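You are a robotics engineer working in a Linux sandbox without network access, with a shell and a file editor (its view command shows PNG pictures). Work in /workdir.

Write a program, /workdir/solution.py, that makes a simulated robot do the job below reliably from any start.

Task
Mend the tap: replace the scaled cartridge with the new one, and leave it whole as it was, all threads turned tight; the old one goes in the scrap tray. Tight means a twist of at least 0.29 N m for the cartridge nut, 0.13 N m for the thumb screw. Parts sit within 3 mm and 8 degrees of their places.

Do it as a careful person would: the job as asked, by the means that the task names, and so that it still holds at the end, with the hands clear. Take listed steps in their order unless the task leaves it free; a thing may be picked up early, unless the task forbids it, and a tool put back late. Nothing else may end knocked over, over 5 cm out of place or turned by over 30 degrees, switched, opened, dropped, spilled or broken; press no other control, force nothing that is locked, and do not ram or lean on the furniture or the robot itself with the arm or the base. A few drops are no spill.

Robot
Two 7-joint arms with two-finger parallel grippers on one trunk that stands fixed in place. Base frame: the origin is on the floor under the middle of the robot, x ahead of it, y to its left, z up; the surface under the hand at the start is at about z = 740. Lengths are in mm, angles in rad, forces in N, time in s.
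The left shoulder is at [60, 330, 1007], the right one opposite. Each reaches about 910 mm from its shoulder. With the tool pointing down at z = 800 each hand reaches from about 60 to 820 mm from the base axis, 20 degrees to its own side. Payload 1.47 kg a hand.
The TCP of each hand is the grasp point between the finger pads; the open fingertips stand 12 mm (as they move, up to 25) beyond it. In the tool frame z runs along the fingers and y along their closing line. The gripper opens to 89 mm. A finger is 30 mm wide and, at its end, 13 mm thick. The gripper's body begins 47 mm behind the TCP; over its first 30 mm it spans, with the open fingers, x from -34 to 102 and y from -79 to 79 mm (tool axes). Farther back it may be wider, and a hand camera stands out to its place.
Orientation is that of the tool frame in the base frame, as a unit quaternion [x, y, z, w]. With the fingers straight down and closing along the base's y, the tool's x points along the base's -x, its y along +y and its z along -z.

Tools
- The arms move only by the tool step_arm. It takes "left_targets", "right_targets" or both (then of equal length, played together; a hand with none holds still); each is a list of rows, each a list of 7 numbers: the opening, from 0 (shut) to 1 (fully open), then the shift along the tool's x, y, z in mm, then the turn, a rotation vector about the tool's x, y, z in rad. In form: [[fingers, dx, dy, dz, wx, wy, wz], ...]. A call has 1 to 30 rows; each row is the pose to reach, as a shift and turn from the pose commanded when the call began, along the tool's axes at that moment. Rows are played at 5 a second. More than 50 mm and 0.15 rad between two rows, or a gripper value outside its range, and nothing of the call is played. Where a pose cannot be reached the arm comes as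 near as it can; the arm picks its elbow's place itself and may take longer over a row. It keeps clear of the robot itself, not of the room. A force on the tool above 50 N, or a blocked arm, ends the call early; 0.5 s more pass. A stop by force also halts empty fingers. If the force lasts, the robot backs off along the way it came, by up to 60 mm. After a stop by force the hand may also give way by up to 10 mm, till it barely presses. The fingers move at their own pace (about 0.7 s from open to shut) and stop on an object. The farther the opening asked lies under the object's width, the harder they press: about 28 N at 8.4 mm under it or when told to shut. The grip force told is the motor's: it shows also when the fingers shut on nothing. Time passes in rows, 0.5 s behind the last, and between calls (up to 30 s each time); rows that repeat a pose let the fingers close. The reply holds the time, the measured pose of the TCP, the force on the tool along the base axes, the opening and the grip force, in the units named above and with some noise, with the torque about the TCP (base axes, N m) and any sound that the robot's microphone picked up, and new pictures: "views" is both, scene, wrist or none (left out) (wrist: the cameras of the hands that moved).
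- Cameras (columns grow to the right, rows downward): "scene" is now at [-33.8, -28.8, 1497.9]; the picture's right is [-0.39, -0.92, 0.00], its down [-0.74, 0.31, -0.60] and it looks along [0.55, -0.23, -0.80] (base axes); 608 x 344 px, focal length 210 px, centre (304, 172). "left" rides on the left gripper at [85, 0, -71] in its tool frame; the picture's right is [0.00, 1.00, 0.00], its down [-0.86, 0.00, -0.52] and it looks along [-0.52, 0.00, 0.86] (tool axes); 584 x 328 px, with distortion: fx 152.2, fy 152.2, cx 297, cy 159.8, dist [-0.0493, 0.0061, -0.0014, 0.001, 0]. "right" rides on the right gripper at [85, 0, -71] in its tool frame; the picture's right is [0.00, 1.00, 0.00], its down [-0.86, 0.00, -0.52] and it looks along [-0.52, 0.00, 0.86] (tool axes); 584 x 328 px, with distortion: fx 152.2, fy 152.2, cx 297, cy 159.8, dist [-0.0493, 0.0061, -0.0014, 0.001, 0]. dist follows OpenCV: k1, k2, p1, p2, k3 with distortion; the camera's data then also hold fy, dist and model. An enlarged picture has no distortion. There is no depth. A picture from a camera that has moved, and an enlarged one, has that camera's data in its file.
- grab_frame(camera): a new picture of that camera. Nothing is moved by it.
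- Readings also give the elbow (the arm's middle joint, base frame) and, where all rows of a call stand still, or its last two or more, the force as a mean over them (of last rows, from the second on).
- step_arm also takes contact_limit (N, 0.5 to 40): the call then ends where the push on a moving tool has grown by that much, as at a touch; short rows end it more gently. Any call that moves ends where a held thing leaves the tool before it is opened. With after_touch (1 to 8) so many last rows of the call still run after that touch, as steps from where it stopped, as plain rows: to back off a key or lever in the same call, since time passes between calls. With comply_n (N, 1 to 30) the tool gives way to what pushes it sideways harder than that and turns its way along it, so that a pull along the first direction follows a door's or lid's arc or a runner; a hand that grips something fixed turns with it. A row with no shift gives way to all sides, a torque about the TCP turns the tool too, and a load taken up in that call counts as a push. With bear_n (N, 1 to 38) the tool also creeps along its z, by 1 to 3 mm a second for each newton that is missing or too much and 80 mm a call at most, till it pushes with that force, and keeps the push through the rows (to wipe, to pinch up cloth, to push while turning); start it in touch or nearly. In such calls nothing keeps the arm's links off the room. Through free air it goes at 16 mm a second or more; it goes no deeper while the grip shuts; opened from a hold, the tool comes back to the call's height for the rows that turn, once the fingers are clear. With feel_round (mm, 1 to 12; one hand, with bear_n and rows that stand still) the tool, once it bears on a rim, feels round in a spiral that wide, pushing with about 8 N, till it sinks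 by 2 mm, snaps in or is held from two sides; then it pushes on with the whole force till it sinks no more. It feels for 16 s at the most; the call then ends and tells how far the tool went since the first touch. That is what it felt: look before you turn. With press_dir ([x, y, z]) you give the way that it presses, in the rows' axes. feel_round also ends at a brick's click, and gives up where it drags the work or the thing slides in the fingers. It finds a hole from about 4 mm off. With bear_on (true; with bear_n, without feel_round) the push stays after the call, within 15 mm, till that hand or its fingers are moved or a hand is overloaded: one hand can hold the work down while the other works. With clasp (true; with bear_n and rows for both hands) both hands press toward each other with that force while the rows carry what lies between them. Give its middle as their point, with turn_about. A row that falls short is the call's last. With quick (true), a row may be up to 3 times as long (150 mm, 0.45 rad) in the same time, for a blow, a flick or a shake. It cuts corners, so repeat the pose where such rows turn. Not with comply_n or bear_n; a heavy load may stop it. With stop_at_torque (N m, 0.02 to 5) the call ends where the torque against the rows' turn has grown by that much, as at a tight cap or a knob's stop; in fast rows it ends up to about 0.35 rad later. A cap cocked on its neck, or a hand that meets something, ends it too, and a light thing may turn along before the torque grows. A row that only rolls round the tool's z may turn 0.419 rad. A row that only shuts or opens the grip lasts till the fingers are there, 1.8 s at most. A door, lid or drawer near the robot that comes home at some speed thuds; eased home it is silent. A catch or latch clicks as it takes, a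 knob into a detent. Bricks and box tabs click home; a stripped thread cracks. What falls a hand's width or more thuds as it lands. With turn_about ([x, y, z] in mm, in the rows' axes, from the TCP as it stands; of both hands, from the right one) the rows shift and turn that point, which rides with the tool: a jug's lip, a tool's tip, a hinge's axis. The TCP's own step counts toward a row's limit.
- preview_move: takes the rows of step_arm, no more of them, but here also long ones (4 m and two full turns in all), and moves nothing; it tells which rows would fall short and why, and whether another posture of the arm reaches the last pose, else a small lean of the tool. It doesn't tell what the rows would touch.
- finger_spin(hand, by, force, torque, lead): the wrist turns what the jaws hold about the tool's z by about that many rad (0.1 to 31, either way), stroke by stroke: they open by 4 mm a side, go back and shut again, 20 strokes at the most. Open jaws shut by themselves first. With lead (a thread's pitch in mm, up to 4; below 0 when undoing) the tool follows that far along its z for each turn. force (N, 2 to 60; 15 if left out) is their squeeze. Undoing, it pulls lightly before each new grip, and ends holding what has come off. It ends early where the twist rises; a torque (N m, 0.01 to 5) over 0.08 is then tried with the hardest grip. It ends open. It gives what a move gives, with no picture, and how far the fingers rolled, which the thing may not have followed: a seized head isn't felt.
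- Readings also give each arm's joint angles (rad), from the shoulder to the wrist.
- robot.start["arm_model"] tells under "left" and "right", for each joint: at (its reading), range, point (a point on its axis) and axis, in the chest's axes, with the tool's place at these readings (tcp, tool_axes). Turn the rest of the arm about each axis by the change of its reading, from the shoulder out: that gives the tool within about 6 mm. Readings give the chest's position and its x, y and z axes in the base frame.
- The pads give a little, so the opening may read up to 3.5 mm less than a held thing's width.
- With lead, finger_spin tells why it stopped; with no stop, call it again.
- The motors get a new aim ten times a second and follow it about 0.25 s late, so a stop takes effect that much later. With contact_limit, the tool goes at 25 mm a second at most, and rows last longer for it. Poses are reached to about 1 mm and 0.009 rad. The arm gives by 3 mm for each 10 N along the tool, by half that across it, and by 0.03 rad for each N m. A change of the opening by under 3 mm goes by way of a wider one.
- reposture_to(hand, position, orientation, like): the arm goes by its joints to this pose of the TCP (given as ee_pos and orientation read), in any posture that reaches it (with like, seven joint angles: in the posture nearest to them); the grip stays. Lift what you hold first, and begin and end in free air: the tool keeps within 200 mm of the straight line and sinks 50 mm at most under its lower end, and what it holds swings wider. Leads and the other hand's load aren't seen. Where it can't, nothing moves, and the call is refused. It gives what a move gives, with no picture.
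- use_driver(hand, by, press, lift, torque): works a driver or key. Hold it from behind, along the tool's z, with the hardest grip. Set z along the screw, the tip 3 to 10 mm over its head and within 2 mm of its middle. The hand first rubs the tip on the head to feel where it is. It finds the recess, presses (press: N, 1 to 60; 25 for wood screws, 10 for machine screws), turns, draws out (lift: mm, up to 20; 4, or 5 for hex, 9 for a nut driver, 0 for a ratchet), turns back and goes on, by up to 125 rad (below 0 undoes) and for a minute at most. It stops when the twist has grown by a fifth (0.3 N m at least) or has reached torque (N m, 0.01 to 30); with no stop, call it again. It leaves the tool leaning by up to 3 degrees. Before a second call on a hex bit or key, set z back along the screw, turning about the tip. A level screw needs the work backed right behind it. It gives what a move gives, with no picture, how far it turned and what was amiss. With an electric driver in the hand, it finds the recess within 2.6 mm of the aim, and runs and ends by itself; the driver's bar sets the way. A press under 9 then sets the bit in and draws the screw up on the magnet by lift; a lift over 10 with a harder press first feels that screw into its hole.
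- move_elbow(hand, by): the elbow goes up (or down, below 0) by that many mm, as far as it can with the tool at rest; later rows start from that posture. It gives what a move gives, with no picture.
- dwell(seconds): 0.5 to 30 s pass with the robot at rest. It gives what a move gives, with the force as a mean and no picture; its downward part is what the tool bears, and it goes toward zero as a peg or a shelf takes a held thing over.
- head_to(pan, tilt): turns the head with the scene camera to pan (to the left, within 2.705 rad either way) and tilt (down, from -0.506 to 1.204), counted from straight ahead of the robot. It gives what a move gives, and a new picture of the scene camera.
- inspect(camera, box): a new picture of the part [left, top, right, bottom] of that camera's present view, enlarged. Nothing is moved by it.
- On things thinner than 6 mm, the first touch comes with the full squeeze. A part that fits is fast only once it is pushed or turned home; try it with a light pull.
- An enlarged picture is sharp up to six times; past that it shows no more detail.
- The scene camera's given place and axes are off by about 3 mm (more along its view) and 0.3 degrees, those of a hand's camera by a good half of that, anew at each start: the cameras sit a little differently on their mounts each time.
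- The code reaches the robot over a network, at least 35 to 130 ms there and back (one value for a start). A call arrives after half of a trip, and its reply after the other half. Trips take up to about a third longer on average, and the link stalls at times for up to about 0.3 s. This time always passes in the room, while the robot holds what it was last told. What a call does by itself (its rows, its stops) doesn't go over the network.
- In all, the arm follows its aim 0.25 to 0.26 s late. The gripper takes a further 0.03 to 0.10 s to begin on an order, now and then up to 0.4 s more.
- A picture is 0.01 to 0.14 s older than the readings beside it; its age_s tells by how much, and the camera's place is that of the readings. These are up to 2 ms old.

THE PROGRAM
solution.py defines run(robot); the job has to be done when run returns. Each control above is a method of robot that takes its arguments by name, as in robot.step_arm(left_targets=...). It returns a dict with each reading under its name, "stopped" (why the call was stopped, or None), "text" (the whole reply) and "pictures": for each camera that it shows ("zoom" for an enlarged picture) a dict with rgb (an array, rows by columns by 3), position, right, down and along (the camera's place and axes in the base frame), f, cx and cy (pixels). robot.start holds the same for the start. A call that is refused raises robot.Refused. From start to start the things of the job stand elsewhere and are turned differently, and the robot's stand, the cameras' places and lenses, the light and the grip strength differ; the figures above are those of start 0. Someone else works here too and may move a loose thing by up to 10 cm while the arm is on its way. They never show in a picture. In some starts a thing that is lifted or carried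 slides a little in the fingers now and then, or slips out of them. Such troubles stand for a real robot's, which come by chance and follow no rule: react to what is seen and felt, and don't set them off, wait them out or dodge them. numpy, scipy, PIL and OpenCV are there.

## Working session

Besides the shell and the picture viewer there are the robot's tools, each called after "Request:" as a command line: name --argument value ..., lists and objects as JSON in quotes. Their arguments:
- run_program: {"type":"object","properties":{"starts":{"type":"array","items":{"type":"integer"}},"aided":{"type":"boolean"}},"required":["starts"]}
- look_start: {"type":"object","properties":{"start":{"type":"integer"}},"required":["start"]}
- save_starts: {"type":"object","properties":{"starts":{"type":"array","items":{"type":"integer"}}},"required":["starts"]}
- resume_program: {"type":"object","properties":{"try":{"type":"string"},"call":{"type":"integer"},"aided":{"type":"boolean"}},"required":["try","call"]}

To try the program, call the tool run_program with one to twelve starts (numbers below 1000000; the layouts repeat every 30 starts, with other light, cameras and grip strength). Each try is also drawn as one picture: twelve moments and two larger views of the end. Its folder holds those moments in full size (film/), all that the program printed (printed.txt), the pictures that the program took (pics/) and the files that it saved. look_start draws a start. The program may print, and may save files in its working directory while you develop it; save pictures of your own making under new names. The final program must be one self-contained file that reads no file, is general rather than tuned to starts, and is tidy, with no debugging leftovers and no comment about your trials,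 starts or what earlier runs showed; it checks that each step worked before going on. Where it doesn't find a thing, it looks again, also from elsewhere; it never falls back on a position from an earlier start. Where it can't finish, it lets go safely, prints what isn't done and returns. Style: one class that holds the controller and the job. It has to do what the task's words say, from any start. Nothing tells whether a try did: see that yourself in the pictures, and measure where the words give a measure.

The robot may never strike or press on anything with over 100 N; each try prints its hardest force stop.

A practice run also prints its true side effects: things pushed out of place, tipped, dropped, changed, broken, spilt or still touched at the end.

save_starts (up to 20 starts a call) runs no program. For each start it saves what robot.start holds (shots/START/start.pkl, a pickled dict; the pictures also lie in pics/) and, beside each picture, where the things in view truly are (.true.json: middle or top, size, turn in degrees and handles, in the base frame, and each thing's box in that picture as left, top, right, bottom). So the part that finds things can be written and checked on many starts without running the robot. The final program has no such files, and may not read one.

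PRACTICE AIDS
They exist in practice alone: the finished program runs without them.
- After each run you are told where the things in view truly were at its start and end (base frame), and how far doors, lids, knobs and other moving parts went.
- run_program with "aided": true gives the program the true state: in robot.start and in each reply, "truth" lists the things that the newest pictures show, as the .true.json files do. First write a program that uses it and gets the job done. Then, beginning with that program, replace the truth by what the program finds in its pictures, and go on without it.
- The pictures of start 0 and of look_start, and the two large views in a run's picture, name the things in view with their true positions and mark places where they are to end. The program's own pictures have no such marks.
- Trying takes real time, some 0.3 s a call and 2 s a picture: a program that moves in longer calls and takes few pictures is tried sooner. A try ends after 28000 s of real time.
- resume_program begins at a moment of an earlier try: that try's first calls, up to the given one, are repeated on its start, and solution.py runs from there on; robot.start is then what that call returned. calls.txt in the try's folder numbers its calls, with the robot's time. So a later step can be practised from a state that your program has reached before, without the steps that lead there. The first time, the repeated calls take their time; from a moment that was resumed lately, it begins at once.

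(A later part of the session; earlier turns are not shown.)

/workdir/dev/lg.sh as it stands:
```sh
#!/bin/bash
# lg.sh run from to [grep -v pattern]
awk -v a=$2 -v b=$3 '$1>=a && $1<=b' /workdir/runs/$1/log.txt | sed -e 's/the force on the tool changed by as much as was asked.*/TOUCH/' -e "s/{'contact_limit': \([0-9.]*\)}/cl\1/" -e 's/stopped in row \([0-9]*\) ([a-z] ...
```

Request:
run_program --starts '[85,86,87,88,89,90,91,92,93,94,95,96]' --aided true

```text
start 85: the program ran to its end; ended at 642 s after 275 calls; force stops 0; side effects: none; picture: runs/033_start85/film.png
truly, at the start (base frame, mm): new cartridge middle [404.0, 153.0, 787.0], turned -43.0 degrees; tap lever middle [413.0, -50.0, 873.0], turned -90.0 degrees; cover dome middle [447.0, -50.0, 846.0], turned -90.0 degrees; thumb screw middle [447.0, -50.0, 881.0], turned -90.0 degrees; scrap top [459.0, -266.0, 744.0], turned -78.0 degrees; scrap tray middle [459.0, -266.0, 755.0], turned -78.0 degrees; mixer tap middle [412.0, -50.0, 790.0], turned -90.0 degrees; tap leaflet middle [659.0, -68.0, 873.0], turned -86.0 degrees; tap kit board middle [392.0, 202.0, 754.0], turned -95.0 degrees
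truly, at the end (base frame, mm): new cartridge middle [407.0, 155.0, 787.0], turned -45.0 degrees; tap lever middle [264.0, -146.0, 747.0], turned -79.0 degrees; cartridge nut middle [447.0, -50.0, 843.0], turned -90.0 degrees; cover dome middle [280.0, -216.0, 765.0], turned -46.0 degrees; thumb screw middle [348.0, 134.0, 769.0], turned 38.0 degrees; scaled cartridge middle [446.0, -50.0, 848.0], turned -90.0 degrees; scrap top [459.0, -266.0, 744.0], turned -78.0 degrees; clip pack middle [362.0, 540.0, 749.0], turned -86.0 degrees; olive pack middle [472.0, 540.0, 749.0], turned -86.0 degrees; scrap tray middle [459.0, -266.0, 755.0], turned -78.0 degrees; brown site box right inner wall middle [354.0, 649.0, 741.0], turned to 0.0 degrees (shut 90.0, open 0.0); tap kit board middle [392.0, 202.0, 754.0], turned -95.0 degrees; brown site box right wall top middle [354.0, 678.0, 741.0], turned to 0.0 degrees (shut 90.0, open 0.0); brown site box right outer wall middle [354.0, 707.0, 741.0], turned to 0.0 degrees (shut 90.0, open 0.0)
truly, parts that move: brown site box right inner wall turns from 90 (shut) to 0 (open) degrees: 0 at the start, 0 to 0 on the way, 0 at the end; brown site box right wall top turns from 90 (shut) to 0 (open) degrees: 0 at the start, 0 to 0 on the way, 0 at the end; brown site box right outer wall turns from 90 (shut) to 0 (open) degrees: 0 at the start, 0 to 0 on the way, 0 at the end; brown site box right back ear turns from 90 (shut) to 0 (open) degrees: 0 at the start, 0 to 0 on the way, 0 at the end; brown site box right lid wing turns from 90 (shut) to 0 (open) degrees: 0 at the start, 0 to 0 on the way, 0 at the end; brown site box right front ear turns from 90 (shut) to 0 (open) degrees: -0 at the start, -0 to -0 on the way, -0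 at the end
Trying to take off the cover dome: the cover dome slipped out of the fingers.
Trying to take off the cover dome: the cover dome slipped out of the fingers.
Trying to take off the cover dome: the left arm does not reach.
Trying to take off the cover dome: the left arm does not reach.
Trying to take off the cover dome: the fingers had no room at the cover dome.
Trying to take off the cover dome: the left arm does not reach.
Trying to take off the cover dome: the left arm does not reach.
Trying to take off the cover dome: the fingers had no room at the cover dome.
Trying to take off the cover dome: the left arm does not reach.
Trying to take off the cover dome: the left arm does not reach.
Not done: take off the cover dome; take off the cartridge nut; put the old cartridge in the scrap tray; fit the new cartridge; fit the cartridge nut; fit the cover dome; fit the lever; fasten the lever with the thumb screw.
t 641 cpu 184 pics 84

start 86: the program ran to its end; ended at 703 s after 372 calls; force stops 0; side effects: none; picture: runs/033_start86/film.png
truly, at the start (base frame, mm): new cartridge middle [536.0, 302.0, 773.0], turned 115.0 degrees; tap lever middle [413.0, 0.0, 873.0], turned -90.0 degrees; cover dome middle [447.0, 0.0, 846.0], turned -90.0 degrees; thumb screw middle [447.0, 0.0, 881.0], turned -90.0 degrees; scrap top [461.0, -163.0, 744.0], turned -101.0 degrees; tap kit board middle [394.0, 283.0, 754.0], turned -84.0 degrees; mixer tap middle [412.0, 0.0, 790.0], turned -90.0 degrees; tap leaflet middle [691.0, 1.0, 873.0], turned -88.0 degrees; scrap tray middle [461.0, -163.0, 755.0], turned -101.0 degrees
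truly, at the end (base frame, mm): new cartridge middle [446.0, -1.0, 848.0], turned -90.0 degrees; tap lever middle [413.0, 0.0, 873.0], turned -90.0 degrees; cover dome middle [447.0, 0.0, 846.0], turned -89.0 degrees; thumb screw middle [447.0, 0.0, 881.0], turned 152.0 degrees; scaled cartridge middle [460.0, -165.0, 777.0], turned -84.0 degrees; scrap top [461.0, -163.0, 744.0], turned -101.0 degrees; clip pack middle [362.0, 590.0, 749.0], turned -86.0 degrees; tap kit board middle [394.0, 283.0, 754.0], turned -84.0 degrees; olive pack middle [472.0, 590.0, 749.0], turned -86.0 degrees; brown site box right inner wall middle [354.0, 699.0, 741.0], turned to 0.0 degrees (shut 90.0, open 0.0)
truly, parts that move: brown site box right inner wall turns from 90 (shut) to 0 (open) degrees: 0 at the start, 0 to 0 on the way, 0 at the end
Trying to take off the lever: the lever slipped out of the fingers.
Trying to take off the cartridge nut: the cartridge nut slipped out of the fingers.
The tap is mended.
t 703 cpu 109 pics 71

start 87: the program ran to its end; ended at 1271 s after 561 calls; force stops 0; side effects: none; picture: runs/033_start87/film.png
truly, at the start (base frame, mm): new cartridge middle [520.0, 234.0, 787.0], turned -104.0 degrees; tap lever middle [513.0, -50.0, 873.0], turned -90.0 degrees; cover dome middle [547.0, -50.0, 846.0], turned -90.0 degrees; thumb screw middle [547.0, -50.0, 881.0], turned -90.0 degrees; scrap top [585.0, -226.0, 744.0], turned -96.0 degrees; mixer tap middle [512.0, -50.0, 790.0], turned -90.0 degrees; scrap tray middle [585.0, -226.0, 755.0], turned -96.0 degrees; tap kit board middle [512.0, 181.0, 754.0], turned -82.0 degrees; tap leaflet middle [774.0, -143.0, 873.0], turned -88.0 degrees
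truly, at the end (base frame, mm): new cartridge middle [546.0, -50.0, 848.0], turned -93.0 degrees; tap lever middle [513.0, -50.0, 873.0], turned -90.0 degrees; cover dome middle [547.0, -50.0, 846.0], turned 46.0 degrees; thumb screw middle [547.0, -50.0, 881.0], turned 123.0 degrees; scaled cartridge middle [585.0, -227.0, 777.0], turned -96.0 degrees; scrap top [585.0, -226.0, 744.0], turned -96.0 degrees; clip pack middle [462.0, 540.0, 749.0], turned -86.0 degrees; brown site box right inner wall middle [454.0, 649.0, 741.0], turned to 0.0 degrees (shut 90.0, open 0.0); olive pack middle [572.0, 540.0, 749.0], turned -86.0 degrees; brown site box right wall top middle [454.0, 678.0, 741.0], turned to 0.0 degrees (shut 90.0, open 0.0)
truly, parts that move: brown site box right inner wall turns from 90 (shut) to 0 (open) degrees: 0 at the start, 0 to 0 on the way, 0 at the end; brown site box right wall top turns from 90 (shut) to 0 (open) degrees: 0 at the start, 0 to 0 on the way, 0 at the end
Trying to take off the lever: the lever slipped out of the fingers.
Trying to take off the lever: the fingers had no room at the lever.
Trying to take off the lever: the fingers did not close on the lever.
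Trying to take off the cover dome: the cover dome slipped out of the fingers.
Trying to fit the cartridge nut: the cartridge nut slipped out of the fingers.
Trying to fasten the lever with the thumb screw: the thumb screw slipped out of the fingers.
The tap is mended.
t 1271 cpu 408 pics 148

start 88: the program ran to its end; ended at 2028 s after 533 calls; force stops 0; side effects: none; picture: runs/033_start88/film.png
truly, at the start (base frame, mm): new cartridge middle [461.0, 379.0, 787.0], turned 18.0 degrees; tap lever middle [513.0, 100.0, 873.0], turned -90.0 degrees; cover dome middle [547.0, 100.0, 846.0], turned -90.0 degrees; thumb screw middle [547.0, 100.0, 881.0], turned -90.0 degrees; scrap top [584.0, -155.0, 744.0], turned -115.0 degrees; scrap tray middle [584.0, -155.0, 755.0], turned -115.0 degrees; tap kit board middle [492.0, 340.0, 754.0], turned -98.0 degrees; mixer tap middle [512.0, 100.0, 790.0], turned -90.0 degrees; tap leaflet middle [750.0, 211.0, 873.0], turned -80.0 degrees
truly, at the end (base frame, mm): new cartridge middle [461.0, 379.0, 787.0], turned 18.0 degrees; tap lever middle [516.0, 70.0, 798.0], turned 127.0 degrees; cover dome middle [547.0, 100.0, 846.0], turned -90.0 degrees; scrap top [584.0, -155.0, 744.0], turned -115.0 degrees; tap kit board middle [492.0, 340.0, 754.0], turned -98.0 degrees
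truly, parts that move: brown site box right inner wall turns from 90 (shut) to 0 (open) degrees: 0 at the start, 0 to 0 on the way, 0 at the end
Trying to take off the thumb screw: the thumb screw slipped out of the fingers.
Trying to take off the thumb screw: the left arm does not reach.
Trying to take off the thumb screw: the left arm does not reach.
Trying to take off the thumb screw: the fingers had no room at the thumb screw.
Trying to take off the thumb screw: there is no room for the hand at the socket.
Trying to take off the lever: the lever slipped out of the fingers.
Trying to take off the lever: the lever was not found.
Trying to take off the lever: the lever was not found.
Trying to take off the lever: the lever was not found.
Trying to take off the lever: the lever was not found.
Trying to take off the lever: the lever was not found.
Trying to take off the lever: the lever was not found.
Trying to take off the lever: the lever was not found.
Trying to take off the lever: the lever was not found.
Trying to take off the lever: the lever was not found.
Not done: take off the lever; take off the cover dome; take off the cartridge nut; put the old cartridge in the scrap tray; fit the new cartridge; fit the cartridge nut; fit the cover dome; fit the lever; fasten the lever with the thumb screw.
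t 2028 cpu 1244 pics 260

start 89: the program ran to its end; ended at 860 s after 438 calls; force stops 0; side effects: none; picture: runs/033_start89/film.png
truly, at the start (base frame, mm): new cartridge middle [461.0, 379.0, 787.0], turned 103.0 degrees; tap lever middle [413.0, 100.0, 873.0], turned -90.0 degrees; cover dome middle [447.0, 100.0, 846.0], turned -90.0 degrees; thumb screw middle [447.0, 100.0, 881.0], turned -90.0 degrees; scrap top [469.0, -124.0, 744.0], turned -59.0 degrees; tap kit board middle [426.0, 345.0, 754.0], turned -77.0 degrees; mixer tap middle [412.0, 100.0, 790.0], turned -90.0 degrees; scrap tray middle [469.0, -124.0, 755.0], turned -59.0 degrees; tap leaflet middle [675.0, 148.0, 873.0], turned -91.0 degrees
truly, at the end (base frame, mm): new cartridge middle [447.0, 100.0, 848.0], turned -91.0 degrees; tap lever middle [414.0, 100.0, 873.0], turned -91.0 degrees; cover dome middle [448.0, 100.0, 846.0], turned -90.0 degrees; thumb screw middle [448.0, 100.0, 881.0], turned -170.0 degrees; scaled cartridge middle [455.0, -105.0, 761.0], turned -127.0 degrees; scrap top [469.0, -124.0, 744.0], turned -59.0 degrees; tap kit board middle [426.0, 345.0, 754.0], turned -77.0 degrees; clip pack middle [362.0, 690.0, 749.0], turned -86.0 degrees
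truly, parts that move: brown site box right inner wall turns from 90 (shut) to 0 (open) degrees: 0 at the start, 0 to 0 on the way, 0 at the end
Trying to put the old cartridge in the scrap tray: the old cartridge slipped out of the fingers.
Trying to put the old cartridge in the scrap tray: the old cartridge was not found.
Trying to fit the cartridge nut: the cartridge nut slipped out of the fingers.
The tap is mended.
t 860 cpu 133 pics 105

start 90: the program ran to its end; ended at 1010 s after 509 calls; force stops 0; side effects: none; picture: runs/033_start90/film.png
truly, at the start (base frame, mm): new cartridge middle [517.0, 55.0, 787.0], turned -41.0 degrees; tap lever middle [513.0, -100.0, 873.0], turned -90.0 degrees; cover dome middle [547.0, -100.0, 846.0], turned -90.0 degrees; thumb screw middle [547.0, -100.0, 881.0], turned -90.0 degrees; scrap top [562.0, -363.0, 744.0], turned -105.0 degrees; tap kit board middle [527.0, 136.0, 754.0], turned -100.0 degrees; mixer tap middle [512.0, -100.0, 790.0], turned -90.0 degrees
truly, at the end (base frame, mm): new cartridge middle [546.0, -100.0, 848.0], turned -89.0 degrees; tap lever middle [513.0, -103.0, 873.0], turned -85.0 degrees; cover dome middle [547.0, -100.0, 846.0], turned 40.0 degrees; thumb screw middle [547.0, -100.0, 881.0], turned 161.0 degrees; scaled cartridge middle [565.0, -362.0, 777.0], turned -88.0 degrees; scrap top [562.0, -363.0, 744.0], turned -105.0 degrees; clip pack middle [462.0, 490.0, 749.0], turned -86.0 degrees; brown site box right inner wall middle [454.0, 599.0, 741.0], turned to 0.0 degrees (shut 90.0, open 0.0); brown site box right wall top middle [454.0, 628.0, 741.0], turned to 0.0 degrees (shut 90.0, open 0.0); brown site box right front ear middle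 [372.0, 662.0, 741.0], turned to -0.0 degrees (shut 90.0, open 0.0); scrap tray middle [562.0, -363.0, 755.0], turned -105.0 degrees; olive pack middle [572.0, 490.0, 749.0], turned -86.0 degrees; brown site box right outer wall middle [454.0, 657.0, 741.0], turned to 0.0 degrees (shut 90.0, open 0.0)
truly, parts that move: brown site box right inner wall turns from 90 (shut) to 0 (open) degrees: 0 at the start, 0 to 0 on the way, 0 at the end; brown site box right wall top turns from 90 (shut) to 0 (open) degrees: 0 at the start, 0 to 0 on the way, 0 at the end; brown site box right front ear turns from 90 (shut) to 0 (open) degrees: -0 at the start, -0 to -0 on the way, -0 at the end; brown site box right outer wall turns from 90 (shut) to 0 (open) degrees: 0 at the start, 0 to 0 on the way, 0 at the end; brown site box right back ear turns from 90 (shut) to 0 (open) degrees: 0 at the start, 0 to 0 on the way, 0 at the end; brown site box right lid wing turns from 90 (shut) to 0 (open) degrees: 0 at the start, 0 to 0 on the way, 0 at the end; brown site box back wall turns from 90 (shut) to 0 (open) degrees: -0 at the start, -0 to -0 on the way, -0 at the end; brown site box lid turns from 90 (shut) to 0 (open) degrees: -0 at the start, -0 to -0 on the way, -0 at the end
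Trying to take off the cover dome: the cover dome slipped out of the fingers.
Trying to fit the new cartridge: the new cartridge slipped out of the fingers.
Trying to fit the new cartridge: the new cartridge slipped out of the fingers.
Trying to fit the cartridge nut: the cartridge nut slipped out of the fingers.
Trying to fasten the lever with the thumb screw: the thumb screw slipped out of the fingers.
The tap is mended.
t 1010 cpu 190 pics 133

start 91: the program ran to its end; ended at 1308 s after 538 calls; force stops 0; side effects: none; picture: runs/033_start91/film.png
truly, at the start (base frame, mm): new cartridge middle [623.0, 206.0, 787.0], turned -179.0 degrees; tap lever middle [613.0, -50.0, 873.0], turned -90.0 degrees; cover dome middle [647.0, -50.0, 846.0], turned -90.0 degrees; scrap top [671.0, -236.0, 744.0], turned -107.0 degrees; tap kit board middle [605.0, 182.0, 754.0], turned -60.0 degrees; mixer tap middle [612.0, -50.0, 790.0], turned -90.0 degrees; scrap tray middle [671.0, -236.0, 755.0], turned -107.0 degrees
truly, at the end (base frame, mm): new cartridge middle [646.0, -50.0, 848.0], turned -89.0 degrees; tap lever middle [521.0, -54.0, 747.0], turned -121.0 degrees; cover dome middle [647.0, -50.0, 846.0], turned 48.0 degrees; scaled cartridge middle [669.0, -236.0, 777.0], turned -92.0 degrees; scrap top [671.0, -236.0, 744.0], turned -107.0 degrees; clip pack middle [562.0, 540.0, 749.0], turned -86.0 degrees
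Trying to take off the thumb screw: the thumb screw slipped out of the fingers.
Trying to take off the lever: the lever slipped out of the fingers.
Trying to take off the cover dome: the cover dome slipped out of the fingers.
Trying to put the old cartridge in the scrap tray: the old cartridge slipped out of the fingers.
Trying to fit the new cartridge: the new cartridge slipped out of the fingers.
Trying to fit the new cartridge: the fingers had no room at the new cartridge.
Trying to fit the cartridge nut: the cartridge nut slipped out of the fingers.
Trying to fit the cartridge nut: the cartridge nut slipped out of the fingers.
Trying to fit the lever: the fingers had no room at the lever.
Trying to fit the lever: the fingers had no room at the lever.
Trying to fit the lever: the fingers had no room at the lever.
Trying to fit the lever: the fingers had no room at the lever.
Trying to fit the lever: the fingers had no room at the lever.
Trying to fit the lever: the fingers had no room at the lever.
Trying to fit the lever: the fingers had no room at the lever.
Trying to fit the lever: the fingers had no room at the lever.
Trying to fit the lever: the fingers had no room at the lever.
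Trying to fit the lever: the fingers had no room at the lever.
Not done: fit the lever; fasten the lever with the thumb screw.
t 1308 cpu 438 pics 157

start 92: the program ran to its end; ended at 859 s after 399 calls; force stops 0; side effects: none; picture: runs/033_start92/film.png
truly, at the start (base frame, mm): new cartridge middle [312.0, 196.0, 773.0], turned 42.0 degrees; tap lever middle [413.0, 50.0, 873.0], turned -90.0 degrees; cover dome middle [447.0, 50.0, 846.0], turned -90.0 degrees; thumb screw middle [447.0, 50.0, 881.0], turned -90.0 degrees; scrap top [462.0, -140.0, 744.0], turned -104.0 degrees; scrap tray middle [462.0, -140.0, 755.0], turned -104.0 degrees; mixer tap middle [412.0, 50.0, 790.0], turned -90.0 degrees; tap kit board middle [343.0, 322.0, 754.0], turned -102.0 degrees; tap leaflet middle [654.0, -3.0, 873.0], turned -85.0 degrees
truly, at the end (base frame, mm): new cartridge middle [446.0, 51.0, 848.0], turned -89.0 degrees; tap lever middle [309.0, -82.0, 747.0], turned -94.0 degrees; cartridge nut middle [326.0, 41.0, 751.0], turned 61.0 degrees; cover dome middle [282.0, 112.0, 758.0], turned -100.0 degrees; thumb screw middle [291.0, 260.0, 769.0], turned 77.0 degrees; scaled cartridge middle [461.0, -151.0, 777.0], turned -82.0 degrees; scrap top [462.0, -140.0, 744.0], turned -104.0 degrees; tap kit board middle [343.0, 322.0, 754.0], turned -102.0 degrees; clip pack middle [362.0, 640.0, 749.0], turned -86.0 degrees; olive pack middle [472.0, 640.0, 749.0], turned -86.0 degrees
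Trying to take off the cover dome: the cover dome slipped out of the fingers.
Trying to fit the new cartridge: the new cartridge slipped out of the fingers.
Trying to fit the cartridge nut: the cartridge nut slipped out of the fingers.
Trying to fit the cartridge nut: the fingers did not close on the cartridge nut.
Trying to fit the cartridge nut: the fingers had no room at the cartridge nut.
Trying to fit the cartridge nut: the fingers had no room at the cartridge nut.
Trying to fit the cartridge nut: the fingers had no room at the cartridge nut.
Trying to fit the cartridge nut: the fingers had no room at the cartridge nut.
Trying to fit the cartridge nut: the fingers had no room at the cartridge nut.
Trying to fit the cartridge nut: the fingers had no room at the cartridge nut.
Trying to fit the cartridge nut: the fingers had no room at the cartridge nut.
Trying to fit the cartridge nut: the fingers had no room at the cartridge nut.
Not done: fit the cartridge nut; fit the cover dome; fit the lever; fasten the lever with the thumb screw.
t 859 cpu 196 pics 121

start 93: the program ran to its end; ended at 2113 s after 688 calls; force stops 0; side effects: none; picture: runs/033_start93/film.png
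truly, at the start (base frame, mm): new cartridge middle [602.0, 245.0, 787.0], turned 38.0 degrees; tap lever middle [563.0, 0.0, 873.0], turned -90.0 degrees; cover dome middle [597.0, 0.0, 846.0], turned -90.0 degrees; thumb screw middle [597.0, 0.0, 881.0], turned -90.0 degrees; scrap top [664.0, -163.0, 744.0], turned -97.0 degrees; tap kit board middle [521.0, 268.0, 754.0], turned -112.0 degrees; mixer tap middle [562.0, 0.0, 790.0], turned -90.0 degrees
truly, at the end (base frame, mm): new cartridge middle [596.0, 0.0, 848.0], turned -88.0 degrees; tap lever middle [565.0, -2.0, 855.0], turned -86.0 degrees; cover dome middle [597.0, 0.0, 846.0], turned -90.0 degrees; thumb screw middle [459.0, 215.0, 769.0], turned 149.0 degrees; scaled cartridge middle [667.0, -168.0, 762.0], turned -96.0 degrees; scrap top [667.0, -168.0, 744.0], turned -96.0 degrees; clip pack middle [512.0, 590.0, 749.0], turned -86.0 degrees; tap kit board middle [521.0, 268.0, 754.0], turned -112.0 degrees
truly, parts that move: brown site box right inner wall turns from 90 (shut) to 0 (open) degrees: 0 at the start, 0 to 0 on the way, 0 at the end
Trying to take off the thumb screw: the thumb screw slipped out of the fingers.
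Trying to take off the cartridge nut: the cartridge nut slipped out of the fingers.
Trying to put the old cartridge in the scrap tray: the old cartridge slipped out of the fingers.
Trying to put the old cartridge in the scrap tray: the fingers did not close on the old cartridge.
Trying to put the old cartridge in the scrap tray: the fingers did not close on the old cartridge.
Trying to put the old cartridge in the scrap tray: the fingers had no room at the old cartridge.
Trying to put the old cartridge in the scrap tray: the fingers had no room at the old cartridge.
Trying to fit the lever: the lever slipped out of the fingers.
Trying to fit the lever: the lever was not found.
Trying to fit the lever: the lever was not found.
Trying to fit the lever: the lever was not found.
Trying to fit the lever: the lever was not found.
Trying to fit the lever: the fingers had no room at the lever.
 stances, **guards)
  File "solution.py", line 831, in play
    stopped = self.call("step_arm", views="none", **targets, **guards)["stopped"]
              ~~~~~~~~~^^^^^^^^^^^^^^^^^^^^^^^^^^^^^^^^^^^^^^^^^^^^^^^
  File "solution.py", line 1841, in call
    if self.state['t']>G.limit: raise SystemError('too long')
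                                ^^^^^^^^^^^^^^^^^^^^^^^^^^^^^
SystemError: too long

t 2113 cpu 1093 pics 266

start 94: the program ran to its end; ended at 1018 s after 496 calls; force stops 0; side effects: none; picture: runs/033_start94/film.png
truly, at the start (base frame, mm): new cartridge middle [667.0, 213.0, 787.0], turned 147.0 degrees; tap lever middle [563.0, -100.0, 873.0], turned -90.0 degrees; cover dome middle [597.0, -100.0, 846.0], turned -90.0 degrees; thumb screw middle [597.0, -100.0, 881.0], turned -90.0 degrees; scrap top [635.0, -350.0, 744.0], turned -82.0 degrees; tap kit board middle [566.0, 185.0, 754.0], turned -111.0 degrees; mixer tap middle [562.0, -100.0, 790.0], turned -90.0 degrees
truly, at the end (base frame, mm): new cartridge middle [596.0, -99.0, 848.0], turned -92.0 degrees; tap lever middle [563.0, -99.0, 873.0], turned -90.0 degrees; cover dome middle [597.0, -100.0, 846.0], turned 48.0 degrees; thumb screw middle [597.0, -100.0, 881.0], turned -124.0 degrees; scaled cartridge middle [634.0, -349.0, 777.0], turned -87.0 degrees; scrap top [635.0, -350.0, 744.0], turned -82.0 degrees; clip pack middle [512.0, 490.0, 749.0], turned -86.0 degrees; brown site box right inner wall middle [504.0, 599.0, 741.0], turned to 0.0 degrees (shut 90.0, open 0.0); brown site box right front ear middle [423.0, 662.0, 741.0], turned to -0.0 degrees (shut 90.0, open 0.0); brown site box right wall top middle [504.0, 628.0, 741.0], turned to 0.0 degrees (shut 90.0, open 0.0)
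truly, parts that move: brown site box right inner wall turns from 90 (shut) to 0 (open) degrees: 0 at the start, 0 to 0 on the way, 0 at the end; brown site box right front ear turns from 90 (shut) to 0 (open) degrees: -0 at the start, -0 to -0 on the way, -0 at the end; brown site box right wall top turns from 90 (shut) to 0 (open) degrees: 0 at the start, 0 to 0 on the way, 0 at the end; brown site box right lid wing turns from 90 (shut) to 0 (open) degrees: 0 at the start, 0 to 0 on the way, 0 at the end; brown site box right back ear turns from 90 (shut) to 0 (open) degrees: 0 at the start, 0 to 0 on the way, 0 at the end; brown site box tuck flap turns from 90 (shut) to 0 (open) degrees: -0 at the start, -0 to -0 on the way, -0 at the end; brown site box lid turns from 90 (shut) to 0 (open) degrees: -0 at the start, -0 to -0 on the way, -0 at the end; brown site box right outer wall turns from 90 (shut) to 0 (open) degrees: 0 at the start, 0 to 0 on the way, 0 at the end
Trying to take off the lever: the lever slipped out of the fingers.
Trying to take off the cover dome: the cover dome slipped out of the fingers.
Trying to fit the new cartridge: the new cartridge slipped out of the fingers.
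Trying to fit the new cartridge: the new cartridge slipped out of the fingers.
Trying to fasten the lever with the thumb screw: the thumb screw slipped out of the fingers.
The tap is mended.
t 1018 cpu 250 pics 127

start 95: the program ran to its end; ended at 1479 s after 602 calls; force stops 0; side effects: none; picture: runs/033_start95/film.png
truly, at the start (base frame, mm): new cartridge middle [384.0, 208.0, 787.0], turned -156.0 degrees; tap lever middle [413.0, -50.0, 873.0], turned -90.0 degrees; cover dome middle [447.0, -50.0, 846.0], turned -90.0 degrees; thumb screw middle [447.0, -50.0, 881.0], turned -90.0 degrees; scrap top [493.0, -294.0, 744.0], turned -73.0 degrees; scrap tray middle [493.0, -294.0, 755.0], turned -73.0 degrees; mixer tap middle [412.0, -50.0, 790.0], turned -90.0 degrees; tap leaflet middle [700.0, -87.0, 873.0], turned -89.0 degrees; tap kit board middle [414.0, 238.0, 754.0], turned -101.0 degrees
truly, at the end (base frame, mm): new cartridge middle [446.0, -50.0, 848.0], turned -88.0 degrees; tap lever middle [413.0, -51.0, 873.0], turned -88.0 degrees; cover dome middle [447.0, -50.0, 846.0], turned 48.0 degrees; thumb screw middle [447.0, -50.0, 881.0], turned -80.0 degrees; scaled cartridge middle [494.0, -295.0, 777.0], turned -80.0 degrees; scrap top [493.0, -294.0, 744.0], turned -73.0 degrees; clip pack middle [362.0, 540.0, 749.0], turned -86.0 degrees; olive pack middle [472.0, 540.0, 749.0], turned -86.0 degrees; scrap tray middle [493.0, -294.0, 755.0], turned -73.0 degrees; tap kit board middle [414.0, 238.0, 754.0], turned -101.0 degrees; brown site box right inner wall middle [354.0, 649.0, 741.0], turned to 0.0 degrees (shut 90.0, open 0.0); brown site box right wall top middle [354.0, 678.0, 741.0],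 turned to 0.0 degrees (shut 90.0, open 0.0); brown site box right outer wall middle [354.0, 707.0, 741.0], turned to 0.0 degrees (shut 90.0, open 0.0)
truly, parts that move: brown site box right inner wall turns from 90 (shut) to 0 (open) degrees: 0 at the start, 0 to 0 on the way, 0 at the end; brown site box right wall top turns from 90 (shut) to 0 (open) degrees: 0 at the start, 0 to 0 on the way, 0 at the end; brown site box right outer wall turns from 90 (shut) to 0 (open) degrees: 0 at the start, 0 to 0 on the way, 0 at the end
Trying to take off the thumb screw: the thumb screw slipped out of the fingers.
Trying to take off the thumb screw: the fingers did not close on the thumb screw.
Trying to take off the thumb screw: the fingers did not close on the thumb screw.
Trying to take off the thumb screw: the fingers had no room at the thumb screw.
Trying to take off the lever: the lever slipped out of the fingers.
Trying to take off the lever: the fingers had no room at the lever.
Trying to take off the lever: the fingers had no room at the lever.
Trying to take off the cartridge nut: the cartridge nut slipped out of the fingers.
Trying to fit the cover dome: the cover dome slipped out of the fingers.
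The tap is mended.
t 1479 cpu 490 pics 159

start 96: the program ran to its end; ended at 1016 s after 511 calls; force stops 0; side effects: none; picture: runs/033_start96/film.png
truly, at the start (base frame, mm): new cartridge middle [505.0, 321.0, 787.0], turned -82.0 degrees; tap lever middle [563.0, 0.0, 873.0], turned -90.0 degrees; cover dome middle [597.0, 0.0, 846.0], turned -90.0 degrees; thumb screw middle [597.0, 0.0, 881.0], turned -90.0 degrees; scrap top [640.0, -239.0, 744.0], turned -105.0 degrees; tap kit board middle [501.0, 240.0, 754.0], turned -92.0 degrees
truly, at the end (base frame, mm): new cartridge middle [596.0, 0.0, 848.0], turned -91.0 degrees; tap lever middle [563.0, 0.0, 873.0], turned -91.0 degrees; cover dome middle [597.0, 0.0, 846.0], turned 57.0 degrees; thumb screw middle [597.0, 0.0, 881.0], turned 166.0 degrees; scaled cartridge middle [640.0, -241.0, 777.0], turned -98.0 degrees; scrap top [640.0, -239.0, 744.0], turned -105.0 degrees; clip pack middle [512.0, 590.0, 749.0], turned -86.0 degrees; tap kit board middle [501.0, 240.0, 754.0], turned -92.0 degrees
truly, parts that move: brown site box right inner wall turns from 90 (shut) to 0 (open) degrees: 0 at the start, 0 to 0 on the way, 0 at the end; brown site box right wall top turns from 90 (shut) to 0 (open) degrees: 0 at the start, 0 to 0 on the way, 0 at the end; brown site box right outer wall turns from 90 (shut) to 0 (open) degrees: 0 at the start, 0 to 0 on the way, 0 at the end
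Trying to fit the new cartridge: the new cartridge slipped out of the fingers.
Trying to fit the cartridge nut: the cartridge nut slipped out of the fingers.
Trying to fit the cover dome: the cover dome slipped out of the fingers.
Trying to fit the cover dome: the fingers did not close on the cover dome.
Trying to fit the lever: the lever slipped out of the fingers.
Trying to fasten the lever with the thumb screw: the thumb screw slipped out of the fingers.
The tap is mended.
t 1016 cpu 225 pics 130
```

```bash
cd /workdir; grep -h DROP runs/033_start{85,88,91,92,93}/log.txt | sed 's/  */ /g' | cut -c1-150; echo; W=210 dev/lg.sh 033_start85 275 400 | grep -v " spot " | head -60
```

```text
 236 DROP dome from [322.1 8.9 904.7] to [280.0, 23.0, 758.0] tilt 180 tap [447.1 -49.4 740.3]
 172 DROP screw from [443.7 274.3 849.1] to [311.0, 158.0, 751.0] tilt 90 tap [547. 100.5 740.4]
 383 DROP lever from [539.1 61.2 904.5] to [516.0, 70.0, 798.0] tilt 92 tap [547. 100.5 740.4]
 183 DROP screw from [609.6 101. 854.6] to [608.0, 101.0, 769.0] tilt 0 tap [646.9 -50. 739.8]
 259 DROP lever from [ 514.3 -128.9 904.5] to [510.0, -99.0, 747.0] tilt 6 tap [646.9 -50. 739.8]
 362 DROP dome from [496. 40.2 837.1] to [499.0, 39.0, 758.0] tilt 0 tap [646.9 -50. 739.8]
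 513 DROP old from [ 670.9 -239.7 775.6] to [670.0, -240.0, 777.0] tilt 0 tap [646.9 -50. 739.8]
 621 DROP new from [647.9 -50.8 849.9] to [645.0, -56.0, 865.0] tilt 15 tap [646.9 -50. 739.8]
 716 DROP nut from [ 542.5 -155.8 902.5] to [550.0, -147.0, 751.0] tilt 0 tap [646.9 -50. 739.8]
 240 DROP dome from [353.1 82.5 905.8] to [373.0, 264.0, 772.0] tilt 180 tap [447.1 50.1 740.1]
 550 DROP new from [310.9 194.9 773.6] to [312.0, 190.0, 773.0] tilt 0 tap [447.1 50.1 740.1]
 634 DROP nut from [283.4 -10.5 763.7] to [281.0, -10.0, 751.0] tilt 0 tap [447.1 50.1 740.1]
 168 DROP screw from [460.8 211.4 907.1] to [382.0, 94.0, 751.0] tilt 90 tap [596.9 0.2 740.8]
 329 DROP nut from [597.9 1.2 901.1] to [597.0, 0.0, 847.0] tilt 0 tap [596.9 0.2 740.8]
 414 DROP old from [622.4 -65.1 864.1] to [592.0, -127.0, 759.0] tilt 90 tap [596.9 0.2 740.8]
 899 DROP lever from [597. -0.7 893.1] to [565.0, -2.0, 855.0] tilt 53 tap [596.9 0.2 740.8]

 278 . 9 l [280.8 23.2 849.6] t0.00 y1.55 [1.5 -0.1 -0.5 2.5 -0.1 0.7 -0.6] F [0.6, 0.2, -0.3] Mz -0.01 w 89.0 0.0 
 278 any dome [v41 v40] [([280.1 23.6 774.3] ln3.13 x3.14 z-0.22) 0.47] ERR[0.3 0.5 -1.7] t179/180 dyaw 41 4.4s
 278 < examine [([280.1 23.6 774.3] ln3.13 x3.14 z-0.22) 0.47] ERR[0.3 0.5 -1.7] t179/180 dyaw 41
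 278 < locate ([280.1 23.6 774.3] ln3.13 x3.14 z-0.22) ERR[0.3 0.5 -1.7] t179/180 dyaw 41
 278 > pick_up l dome ([280.1 23.6 774.3] ln3.13 x3.14 z-0.22)
 288 . 19 l [255.3 37.8 809. ] t0.60 y-0.52 [1.1 -0.2 -0.1 2.8 -1.9 0.3 -0.9] F [-0.3, -0.8, 0.1] Mz -0.03 w 66.0 0.1 
 291 . 10 l [278.2 24.4 771.3] t0.60 y-0.52 [1.1 0.1 -0.1 2.7 -2.2 0.3 -0.6] F [0.7, -0.5, -0.1] Mz 0.01 w 66.0 0.2 cl5 
 292 . 1 l [278.1 24.5 771. ] t0.60 y-0.52 [1.1 0.1 -0.1 2.7 -2.2 0.3 -0.6] F [-0.1, 1.2, 0.3] Mz 0.0 w 50.8 28.0 
 292 > lift l
 294 . 3 l [277.9 23.3 785.1] t0.60 y-0.52 [1.1 0. -0.2 2.7 -2.1 0.3 -0.7] F [0.5, 0.3, -0.7] Mz 0.04 w 50.8 27.8 cl35 
 294 > park l
 300 . 21 l [264.5 64.4 817.3] t0.98 y0.69 [2.1 -1. -1.8 2.5 -0.1 0.9 -1.9] F [0.6, 0.2, 0.3] Mz 0.01 w 50.8 27.7 
 300 > is_bare l
 300 < is_bare False 
 307 . 30 l [441.9 359.3 874.6] t0.92 y4.71 [1.7 0.9 -1.5 2.4 0. 1. 1.7] F [-0.3, 0.0, 0.0] Mz -0.03 w 50.3 27.8 
 309 . 7 l [448.5 371.5 818.1] t0.98 y4.77 [1.6 1. -1.3 2.4 0.1 0.8 1.9] F [-0.1, 0.0, -0.2] Mz -0.01 w 50.3 27.8 
 309 > is_bare l
 309 < is_bare False 
 311 . 6 l [401.6 370.5 817.5] t0.98 y4.79 [1.8 1. -1.3 2.5 0.1 0.8 1.9] F [-0.7, -0.2, 0.1] Mz -0.02 w 50.3 27.4 
 311 > is_bare l
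 311 < is_bare True 
 311 > set_down l [402.1 385.6 740.3] 4.79 1.57
 313 . 6 l [403.5 370.3 790. ] t0.98 y4.79 [1.7 1. -1.2 2.5 0.1 0.8 1.9] F [0.1, 0.6, -1.0] Mz -0.03 w 50.3 27.2 
 313 > in_hand l
 313 < in_hand 0.66 ([-4.8 -0.3 -2.2] ln0.60 x-0.58 z0.02)ERR[0.4 0.7 -0.6] t89/89 dyaw 90
 315 . 1 l [402.4 371.5 780. ] t0.98 y4.79 [1.7 1. -1.2 2.5 0.1 0.8 1.9] F [0.2, 0.0, -0.8] Mz -0.02 w 50.3 28.2 cl4 
 317 . 14 l [402.9 372.4 767.7] t0.98 y4.79 [1.7 1. -1.2 2.5 0.2 0.7 2. ] F [0.6, -0.3, -0.8] Mz 0.01 w 50.3 27.8 cl2.5 r6 TOUCH
 317 > let_go l
 318 . 1 l [402.1 372.7 767.6] t0.98 y4.79 [1.7 1. -1.2 2.5 0.2 0.7 2. ] F [0.4, 0.6, -0.2] Mz -0.02 w 50.3 27.4 
 319 . 1 l [402. 372.7 767.7] t0.97 y4.79 [1.7 1. -1.2 2.5 0.2 0.7 2. ] F [-0.6, 0.6, 0.4] Mz -0.02 w 63.7 0.0 
 320 . 5 l [405.8 333.4 795. ] t0.97 y4.78 [1.8 1. -1.2 2.4 0.1 0.9 2. ] F [-0.2, -0.9, 0.6] Mz -0.02 w 63.7 0.1 
 320 > locate l dome
 320 > examine l dome ([403.2 367.8 765.3] ln1.57 x-3.07 z1.63)
 320 > unwind l
 326 . 24 l [490.4 334.3 1050.9] t0.00 y3.16 [2.4 0.2 -2.5 2. 0.1 1.3 -0.1] F [0.6, 0.1, -0.9] Mz 0.0 w 88.6 0.1 
 327 . move_elbow l [490.3 334.2 1051. ] t0.00 y3.16 [2.4 0.2 -2.5 2. 0.1 1.3 -0.1] F [-0.3, 0.8, 1.4] Mz -0.01 w 88.6 0.0 {'hand': 'left', 'by': 300} {'OOR': 'row 1'}
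 330 . reposture_to l [490. 334. 1051.1] t0.00 y3.15 [0. -0.2 -0.1 2. -0. 1.3 0. ] F [0.5, 0.2, 0.4] Mz -0.01 w 88.6 0.1 {'hand': 'left', 'position': [490.3, 334.2, 1051.0], 'orientation': [1.0, 0.008, 0.001, -
 335 . 18 l [402.9 384.7 832.4] t0.00 y4.79 [-0.3 -0.2 0.2 2.7 0. 0.6 1.5] F [0.3, -0.2, -0.6] Mz 0.0 w 88.6 0.2 
 335 < examine [([404.7 376.2 778. ] ln2.25 x1.72 z-1.47) 0.12] ERR[-49.8 12.2 4.7] t128/165 dyaw 150
 335 > watch_tap l
 341 . 25 l [447.8 -49.1 1012.1] t0.00 y2.37 [0.4 0.2 0.5 1.6 -0.1 1.3 0.1] F [-0.5, 0.6, 0.1] Mz -0.02 w 88.6 0.0 
 341 > examine l dome ([447.1 -49.4 833.3] ln0.00 x-3.14 z0.92)
 346 . 15 l [447.1 -49.5 908.9] t0.00 y0.01 [0.2 0.4 0.7 1.8 -0.3 1. -2.2] F [0.3, 0.6, 0.0] Mz 0.02 w 88.6 0.1 
 351 . 14 l [422.9 -36.8 953.4] t0.00 y1.70 [0.3 0.2 0.5 1.9 -0.1 1.1 -0.6] F [0.1, -0.1, 0.9] Mz 0.01 w 88.6 0.1 
 351 any dome [v49 v48] [([417.9 -46.2 879.2] ln2.33 x-2.68 z0.63) 0.18] ERR[-28.6 -390.5 108.8] t133/180 dyaw -101 4.9s
 351 < examine [([417.9 -46.2 879.2] ln2.33 x-2.68 z0.63) 0.18] ERR[-28.6 -390.5 108.8] t133/180 dyaw -101
 360 . 16 l [318.5 247.9 1120. ] t0.00 y0.75 [0.2 -0.7 0. 2.2 0. 1.6 -2.1] F [0.2, 0.3, 0.0] Mz 0.0 w 88.6 0.1 
 360 > examine l dome ([458.1 354.1 775.9] ln3.11 x3.14 z-2.45)
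 368 . 16 l [457.3 356.2 847.1] t0.00 y0.75 [0.2 -0. -0.3 2.5 -0. 0.7 -2.4] F [0.5, 0.3, 0.4] Mz 0.01 w 88.6 0.1 
 372 . 9 l [457.9 354.4 850.1] t0.01 y2.55 [0.1 -0. -0.2 2.5 -0. 0.7 -0.6] F [-0.6, 0.1, -0.1] Mz -0.03 w 88.6 0.0 
 372 any dome [v56 v55] [([457.6 352.7 775.9] ln3.12 x-2.98 z2.07) 0.42] ERR[0.4 1.1 -0.1] t178/180 dyaw -118 5.9s
 372 < examine [([457.6 352.7 775.9] ln3.12 x-2.98 z2.07) 0.42] ERR[0.4 1.1 -0.1] t178/180 dyaw -118
 372 < locate ([457.6 352.7 775.9] ln3.12 x-2.98 z2.07) ERR[0.4 1.1 -0.1] t178/180 dyaw -118
 372 > pick_up l dome ([457.6 352.7 775.9] ln3.12 x-2.98 z2.07)
 382 . 16 l [484.9 368.6 809.8] t0.60 y3.67 [0.1 0.5 -0.3 1.8 0.3 1.4 0.1] F [0.0, -0.3, 0.2] Mz 0.0 w 65.9 0.1 
 385 . 10 l [460.1 357.3 771.3] t0.60 y3.67 [0.1 0.5 -0.3 1.9 0.3 1.3 0.1] F [0.5, 0.6, 0.3] Mz 0.0 w 65.9 0.1 cl5 
 387 . 1 l [460.1 357.6 771.5] t0.60 y3.67 [0.1 0.5 -0.3 1.9 0.3 1.3 0.1] F [-0.1, 0.0, 0.1] Mz 0.02 w 50.4 28.1 
 387 > lift l
 388 . 3 l [460.9 356.3 785.9] t0.60 y3.67 [0.1 0.5 -0.3 1.9 0.3 1.3 0.1] F [0.1, -0.1, 0.2] Mz 0.02 w 50.4 27.9 cl35 
 388 > park l
```

```bash
cd /workdir && W=200 dev/lg.sh 033_start85 388 560 | grep -v " spot \| any \|examine\|is_bare" | sed 's/ F \[[^]]*\] Mz [^ ]*//' | head -64
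```

```text
 388 . 3 l [460.9 356.3 785.9] t0.60 y3.67 [0.1 0.5 -0.3 1.9 0.3 1.3 0.1] w 50.4 27.9 cl35 
 388 > park l
 397 . 30 l [314.5 -165.5 925.4] t0.92 y0.40 [0.5 0.8 0.5 1.2 0.4 1.7 -1.9] w 50.4 27.8 
 400 . 11 l [294.1 -243.2 823.3] t0.98 y0.08 [0.7 1.3 0.6 0.7 0.3 1.7 -2.1] w 50.4 27.7 
 400 > set_down l [282.1 -244.4 740.3] 0.08 1.57
 403 . 6 l [295.7 -243.6 792.5] t0.97 y0.08 [0.7 1.4 0.6 0.6 0.3 1.7 -2.1] w 0.0 22.9 r6 the held thing left the tool; the commanded pose is now the measured o {'stopped in 
 403 ! set_down RuntimeError('the cover dome slipped out of the fingers')
 403 ! park RuntimeError('the cover dome slipped out of the fingers')
 403 ! set_aside RuntimeError('the cover dome slipped out of the fingers')
 403 > make_safe l
 404 . 1 l [295.8 -243.6 792.6] t0.97 y0.08 [0.7 1.4 0.6 0.6 0.3 1.7 -2.1] w 30.1 0.0 
 405 . 4 l [303.8 -242. 792.8] t0.97 y0.08 [0.7 1.4 0.6 0.5 0.3 1.8 -2.1] w 30.1 0.0 {'OOR': 'row 2 (row 2: the arm is stretched; short by 14.0 mm and 0.0 rad)'}
 405 > set_aside l dome
 405 > locate l dome
 405 > watch_tap l
 410 . 21 l [446.2 -50.7 1013.4] t0.01 y2.36 [0.6 0.2 0.2 1.6 -0.1 1.3 0. ] w 88.5 0.2 
 416 . 15 l [448.4 -50.5 910.6] t0.00 y0.01 [0.5 0.3 0.4 1.8 -0.1 1. -2.3] w 88.5 0.0 
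 422 . 12 l [425. -56.8 952.3] t0.00 y1.68 [0.6 0.2 0.2 1.8 -0.1 1.1 -0.6] w 88.5 0.0 
 437 . 21 l [332.3 438.4 1100.1] t0.00 y0.95 [0.4 -0.7 -0.5 2.2 -0.3 1.6 -2.2] w 88.5 0.0 
 439 . 8 r [316.8 -279.8 1120.7] t0.01 y-0.60 [0.5 -0.7 -0.2 2.2 -0.1 1.7 -2.2] w 88.7 0.0 
 448 . 8 r [328.5 -440.8 1101.8] t0.00 y-0.95 [0.3 -0.7 -0.4 2.2 -0.3 1.6 -2.2] w 88.7 0.1 
 453 . 21 l [431. -8.5 916.3] t0.00 y-0.20 [0.8 0.2 -0.1 2. 0. 1. -2.6] w 88.5 0.2 
 459 . 19 l [447.6 1.4 860.6] t0.00 y4.39 [1.2 0.3 -0.5 2. 0.2 0.9 1.8] w 88.5 0.1 
 468 . 19 l [248.8 -242.6 841.4] t0.00 y4.39 [1.5 0.6 -0.3 1.6 0.2 1. 2.4] w 88.5 0.1 
 472 . 9 l [247.6 -244.5 843.6] t0.00 y2.54 [1.3 0.6 -0. 1.6 0. 1. 0.7] w 88.5 0.1 
 472 < locate ([255.4 -227.5 765.9] ln1.58 x-0.35 z-1.99) ERR[0. 0.1 0.7] t90/90 dyaw 93
 472 > pick_up l dome ([255.4 -227.5 765.9] ln1.58 x-0.35 z-1.99)
 479 . 14 l [240.1 -262.3 824.3] t0.48 y2.22 [1.4 1.1 -0.1 0.7 -0.2 1.7 0.5] w 65.6 0.1 {'OOR': 'row 7 (row 7: the arm would meet the other arm; short by 4.0 mm and 0.07 ra
 482 . 10 l [244.8 -249. 793.7] t0.57 y1.47 [1.2 1.4 0.9 0.6 -1.1 2. -0.1] w 65.6 0.1 cl5 {'OOR': 'row 8 (row 8: the arm would meet the other arm; short by 4.0 mm and 0.105
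 482 ! pick_up RuntimeError('the left arm does not reach')
 482 ! set_aside RuntimeError('the left arm does not reach')
 482 > make_safe l
 483 . 1 l [245. -249. 793.8] t0.57 y1.47 [1.2 1.4 0.9 0.6 -1.1 2. -0.1] w 80.1 0.0 
 484 . 2 l [245. -249. 793.8] t0.56 y1.47 [1.2 1.4 0.9 0.6 -1.1 2. -0.1] w 80.1 0.0 {'OOR': 'row 1 (row 1: the arm is stretched; short by 10.0 mm and 0.0 rad)'}
 484 > set_aside l dome
 484 > locate l dome
 487 . 11 l [247.9 -243.4 833. ] t0.00 y1.47 [0.4 1.2 1.4 1.5 -1.2 1.4 0.2] w 88.8 0.0 
 487 > unwind l
 492 . 14 l [193.6 -76.8 1050. ] t0.00 y1.89 [-0.2 0.9 2. 1.9 -0.8 1.7 0.6] w 88.8 0.0 
 494 . move_elbow l [193.1 -77.2 1050.1] t0.00 y1.89 [-0.8 0.3 2.2 2. -0.3 1.4 0.2] w 88.8 0.1 {'hand': 'left', 'by': 300} {'OOR': 'row 1'}
 497 . reposture_to l [193.2 -77.5 1050. ] t0.00 y1.89 [1.2 -0.2 0. 2. 0. 1.3 -0. ] w 88.8 0.0 {'hand': 'left', 'position': [193.1, -77.2, 1050.1], 'orientation': [0.81, -0
 502 . 20 l [246.2 -243.8 842. ] t0.00 y-0.06 [1.1 0.6 0.2 1.6 -0.2 1. -1.9] w 88.8 0.0 
 502 < locate ([255.2 -227.5 765.4] ln1.57 x2.74 z-1.99) ERR[-0.1 0. 0.4] t89/90 dyaw -89
 502 > pick_up l dome ([255.2 -227.5 765.4] ln1.57 x2.74 z-1.99)
 508 . 14 l [241.6 -260.7 828. ] t0.40 y0.20 [1.3 1. 0.1 0.9 -0.3 1.6 -1.5] w 66.0 0.2 {'OOR': "row 6 (row 6: the arm would meet the robot's body; short by 3.0 mm and 0.07 
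 509 . 11 l [241.3 -260.1 827.2] t0.41 y0.20 [1.3 1. 0.1 0.9 -0.3 1.6 -1.5] w 66.0 0.0 cl5 {'OOR': "row 1 (row 1: the arm would meet the robot's body; short by 5.0 mm and 0.08
 509 ! pick_up RuntimeError('the left arm does not reach')
 509 ! set_aside RuntimeError('the left arm does not reach')
 509 > make_safe l
 510 . 1 l [241.5 -260.2 827.2] t0.40 y0.21 [1.3 1. 0.1 0.9 -0.3 1.6 -1.5] w 79.9 0.2 
 512 . 5 l [239.5 -267.8 847.9] t0.40 y0.21 [1.3 1. 0.1 0.8 -0.3 1.7 -1.5] w 79.9 0.0 {'OOR': 'row 3 (row 3: the arm would meet the other arm; short by 9.0 mm and 0.0 rad)'
 512 > set_aside l dome
 512 > locate l dome
 514 . 9 l [246. -243.2 833. ] t0.00 y0.21 [1.1 0.6 0.2 1.6 -0.1 0.9 -1.6] w 88.6 0.1 
 518 . 9 l [247.4 -244.2 842.2] t0.01 y1.89 [1.4 0.6 -0.1 1.6 0.1 1. -0.1] w 88.6 0.1 
 518 < locate ([255.1 -227.7 765.4] ln1.58 x1.92 z-1.99) ERR[-0.2 -0.1 0.4] t90/90 dyaw -136
 518 > pick_up l dome ([255.1 -227.7 765.4] ln1.58 x1.92 z-1.99)
 518 > nudge l dome ([255.1 -227.7 765.4] ln1.58 x1.92 z-1.99)
 529 . 10 l [219.9 -273.9 822. ] t0.00 y0.79 [1.3 0.7 0.1 1.5 -0.1 1. -1. ] w 0.1 22.8 
 531 . 5 l [219.8 -273.1 801.6] t0.00 y0.79 [1.3 0.7 0.1 1.5 -0.1 0.9 -1. ] w 0.1 23.0 cl3 
 535 . 16 l [253.5 -239.5 801.2] t0.00 y0.79 [1.2 0.6 0.1 1.7 -0.1 0.9 -1.1] w 0.1 22.7 cl6 
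 536 . 5 l [252.9 -238.9 845.1] t0.00 y0.79 [1.2 0.6 0.1 1.6 -0.1 1. -1.1] w 0.1 22.7 
 536 ! pick_up RuntimeError('the fingers had no room at the cover dome')
 536 ! set_aside RuntimeError('the fingers had no room at the cover dome')
```

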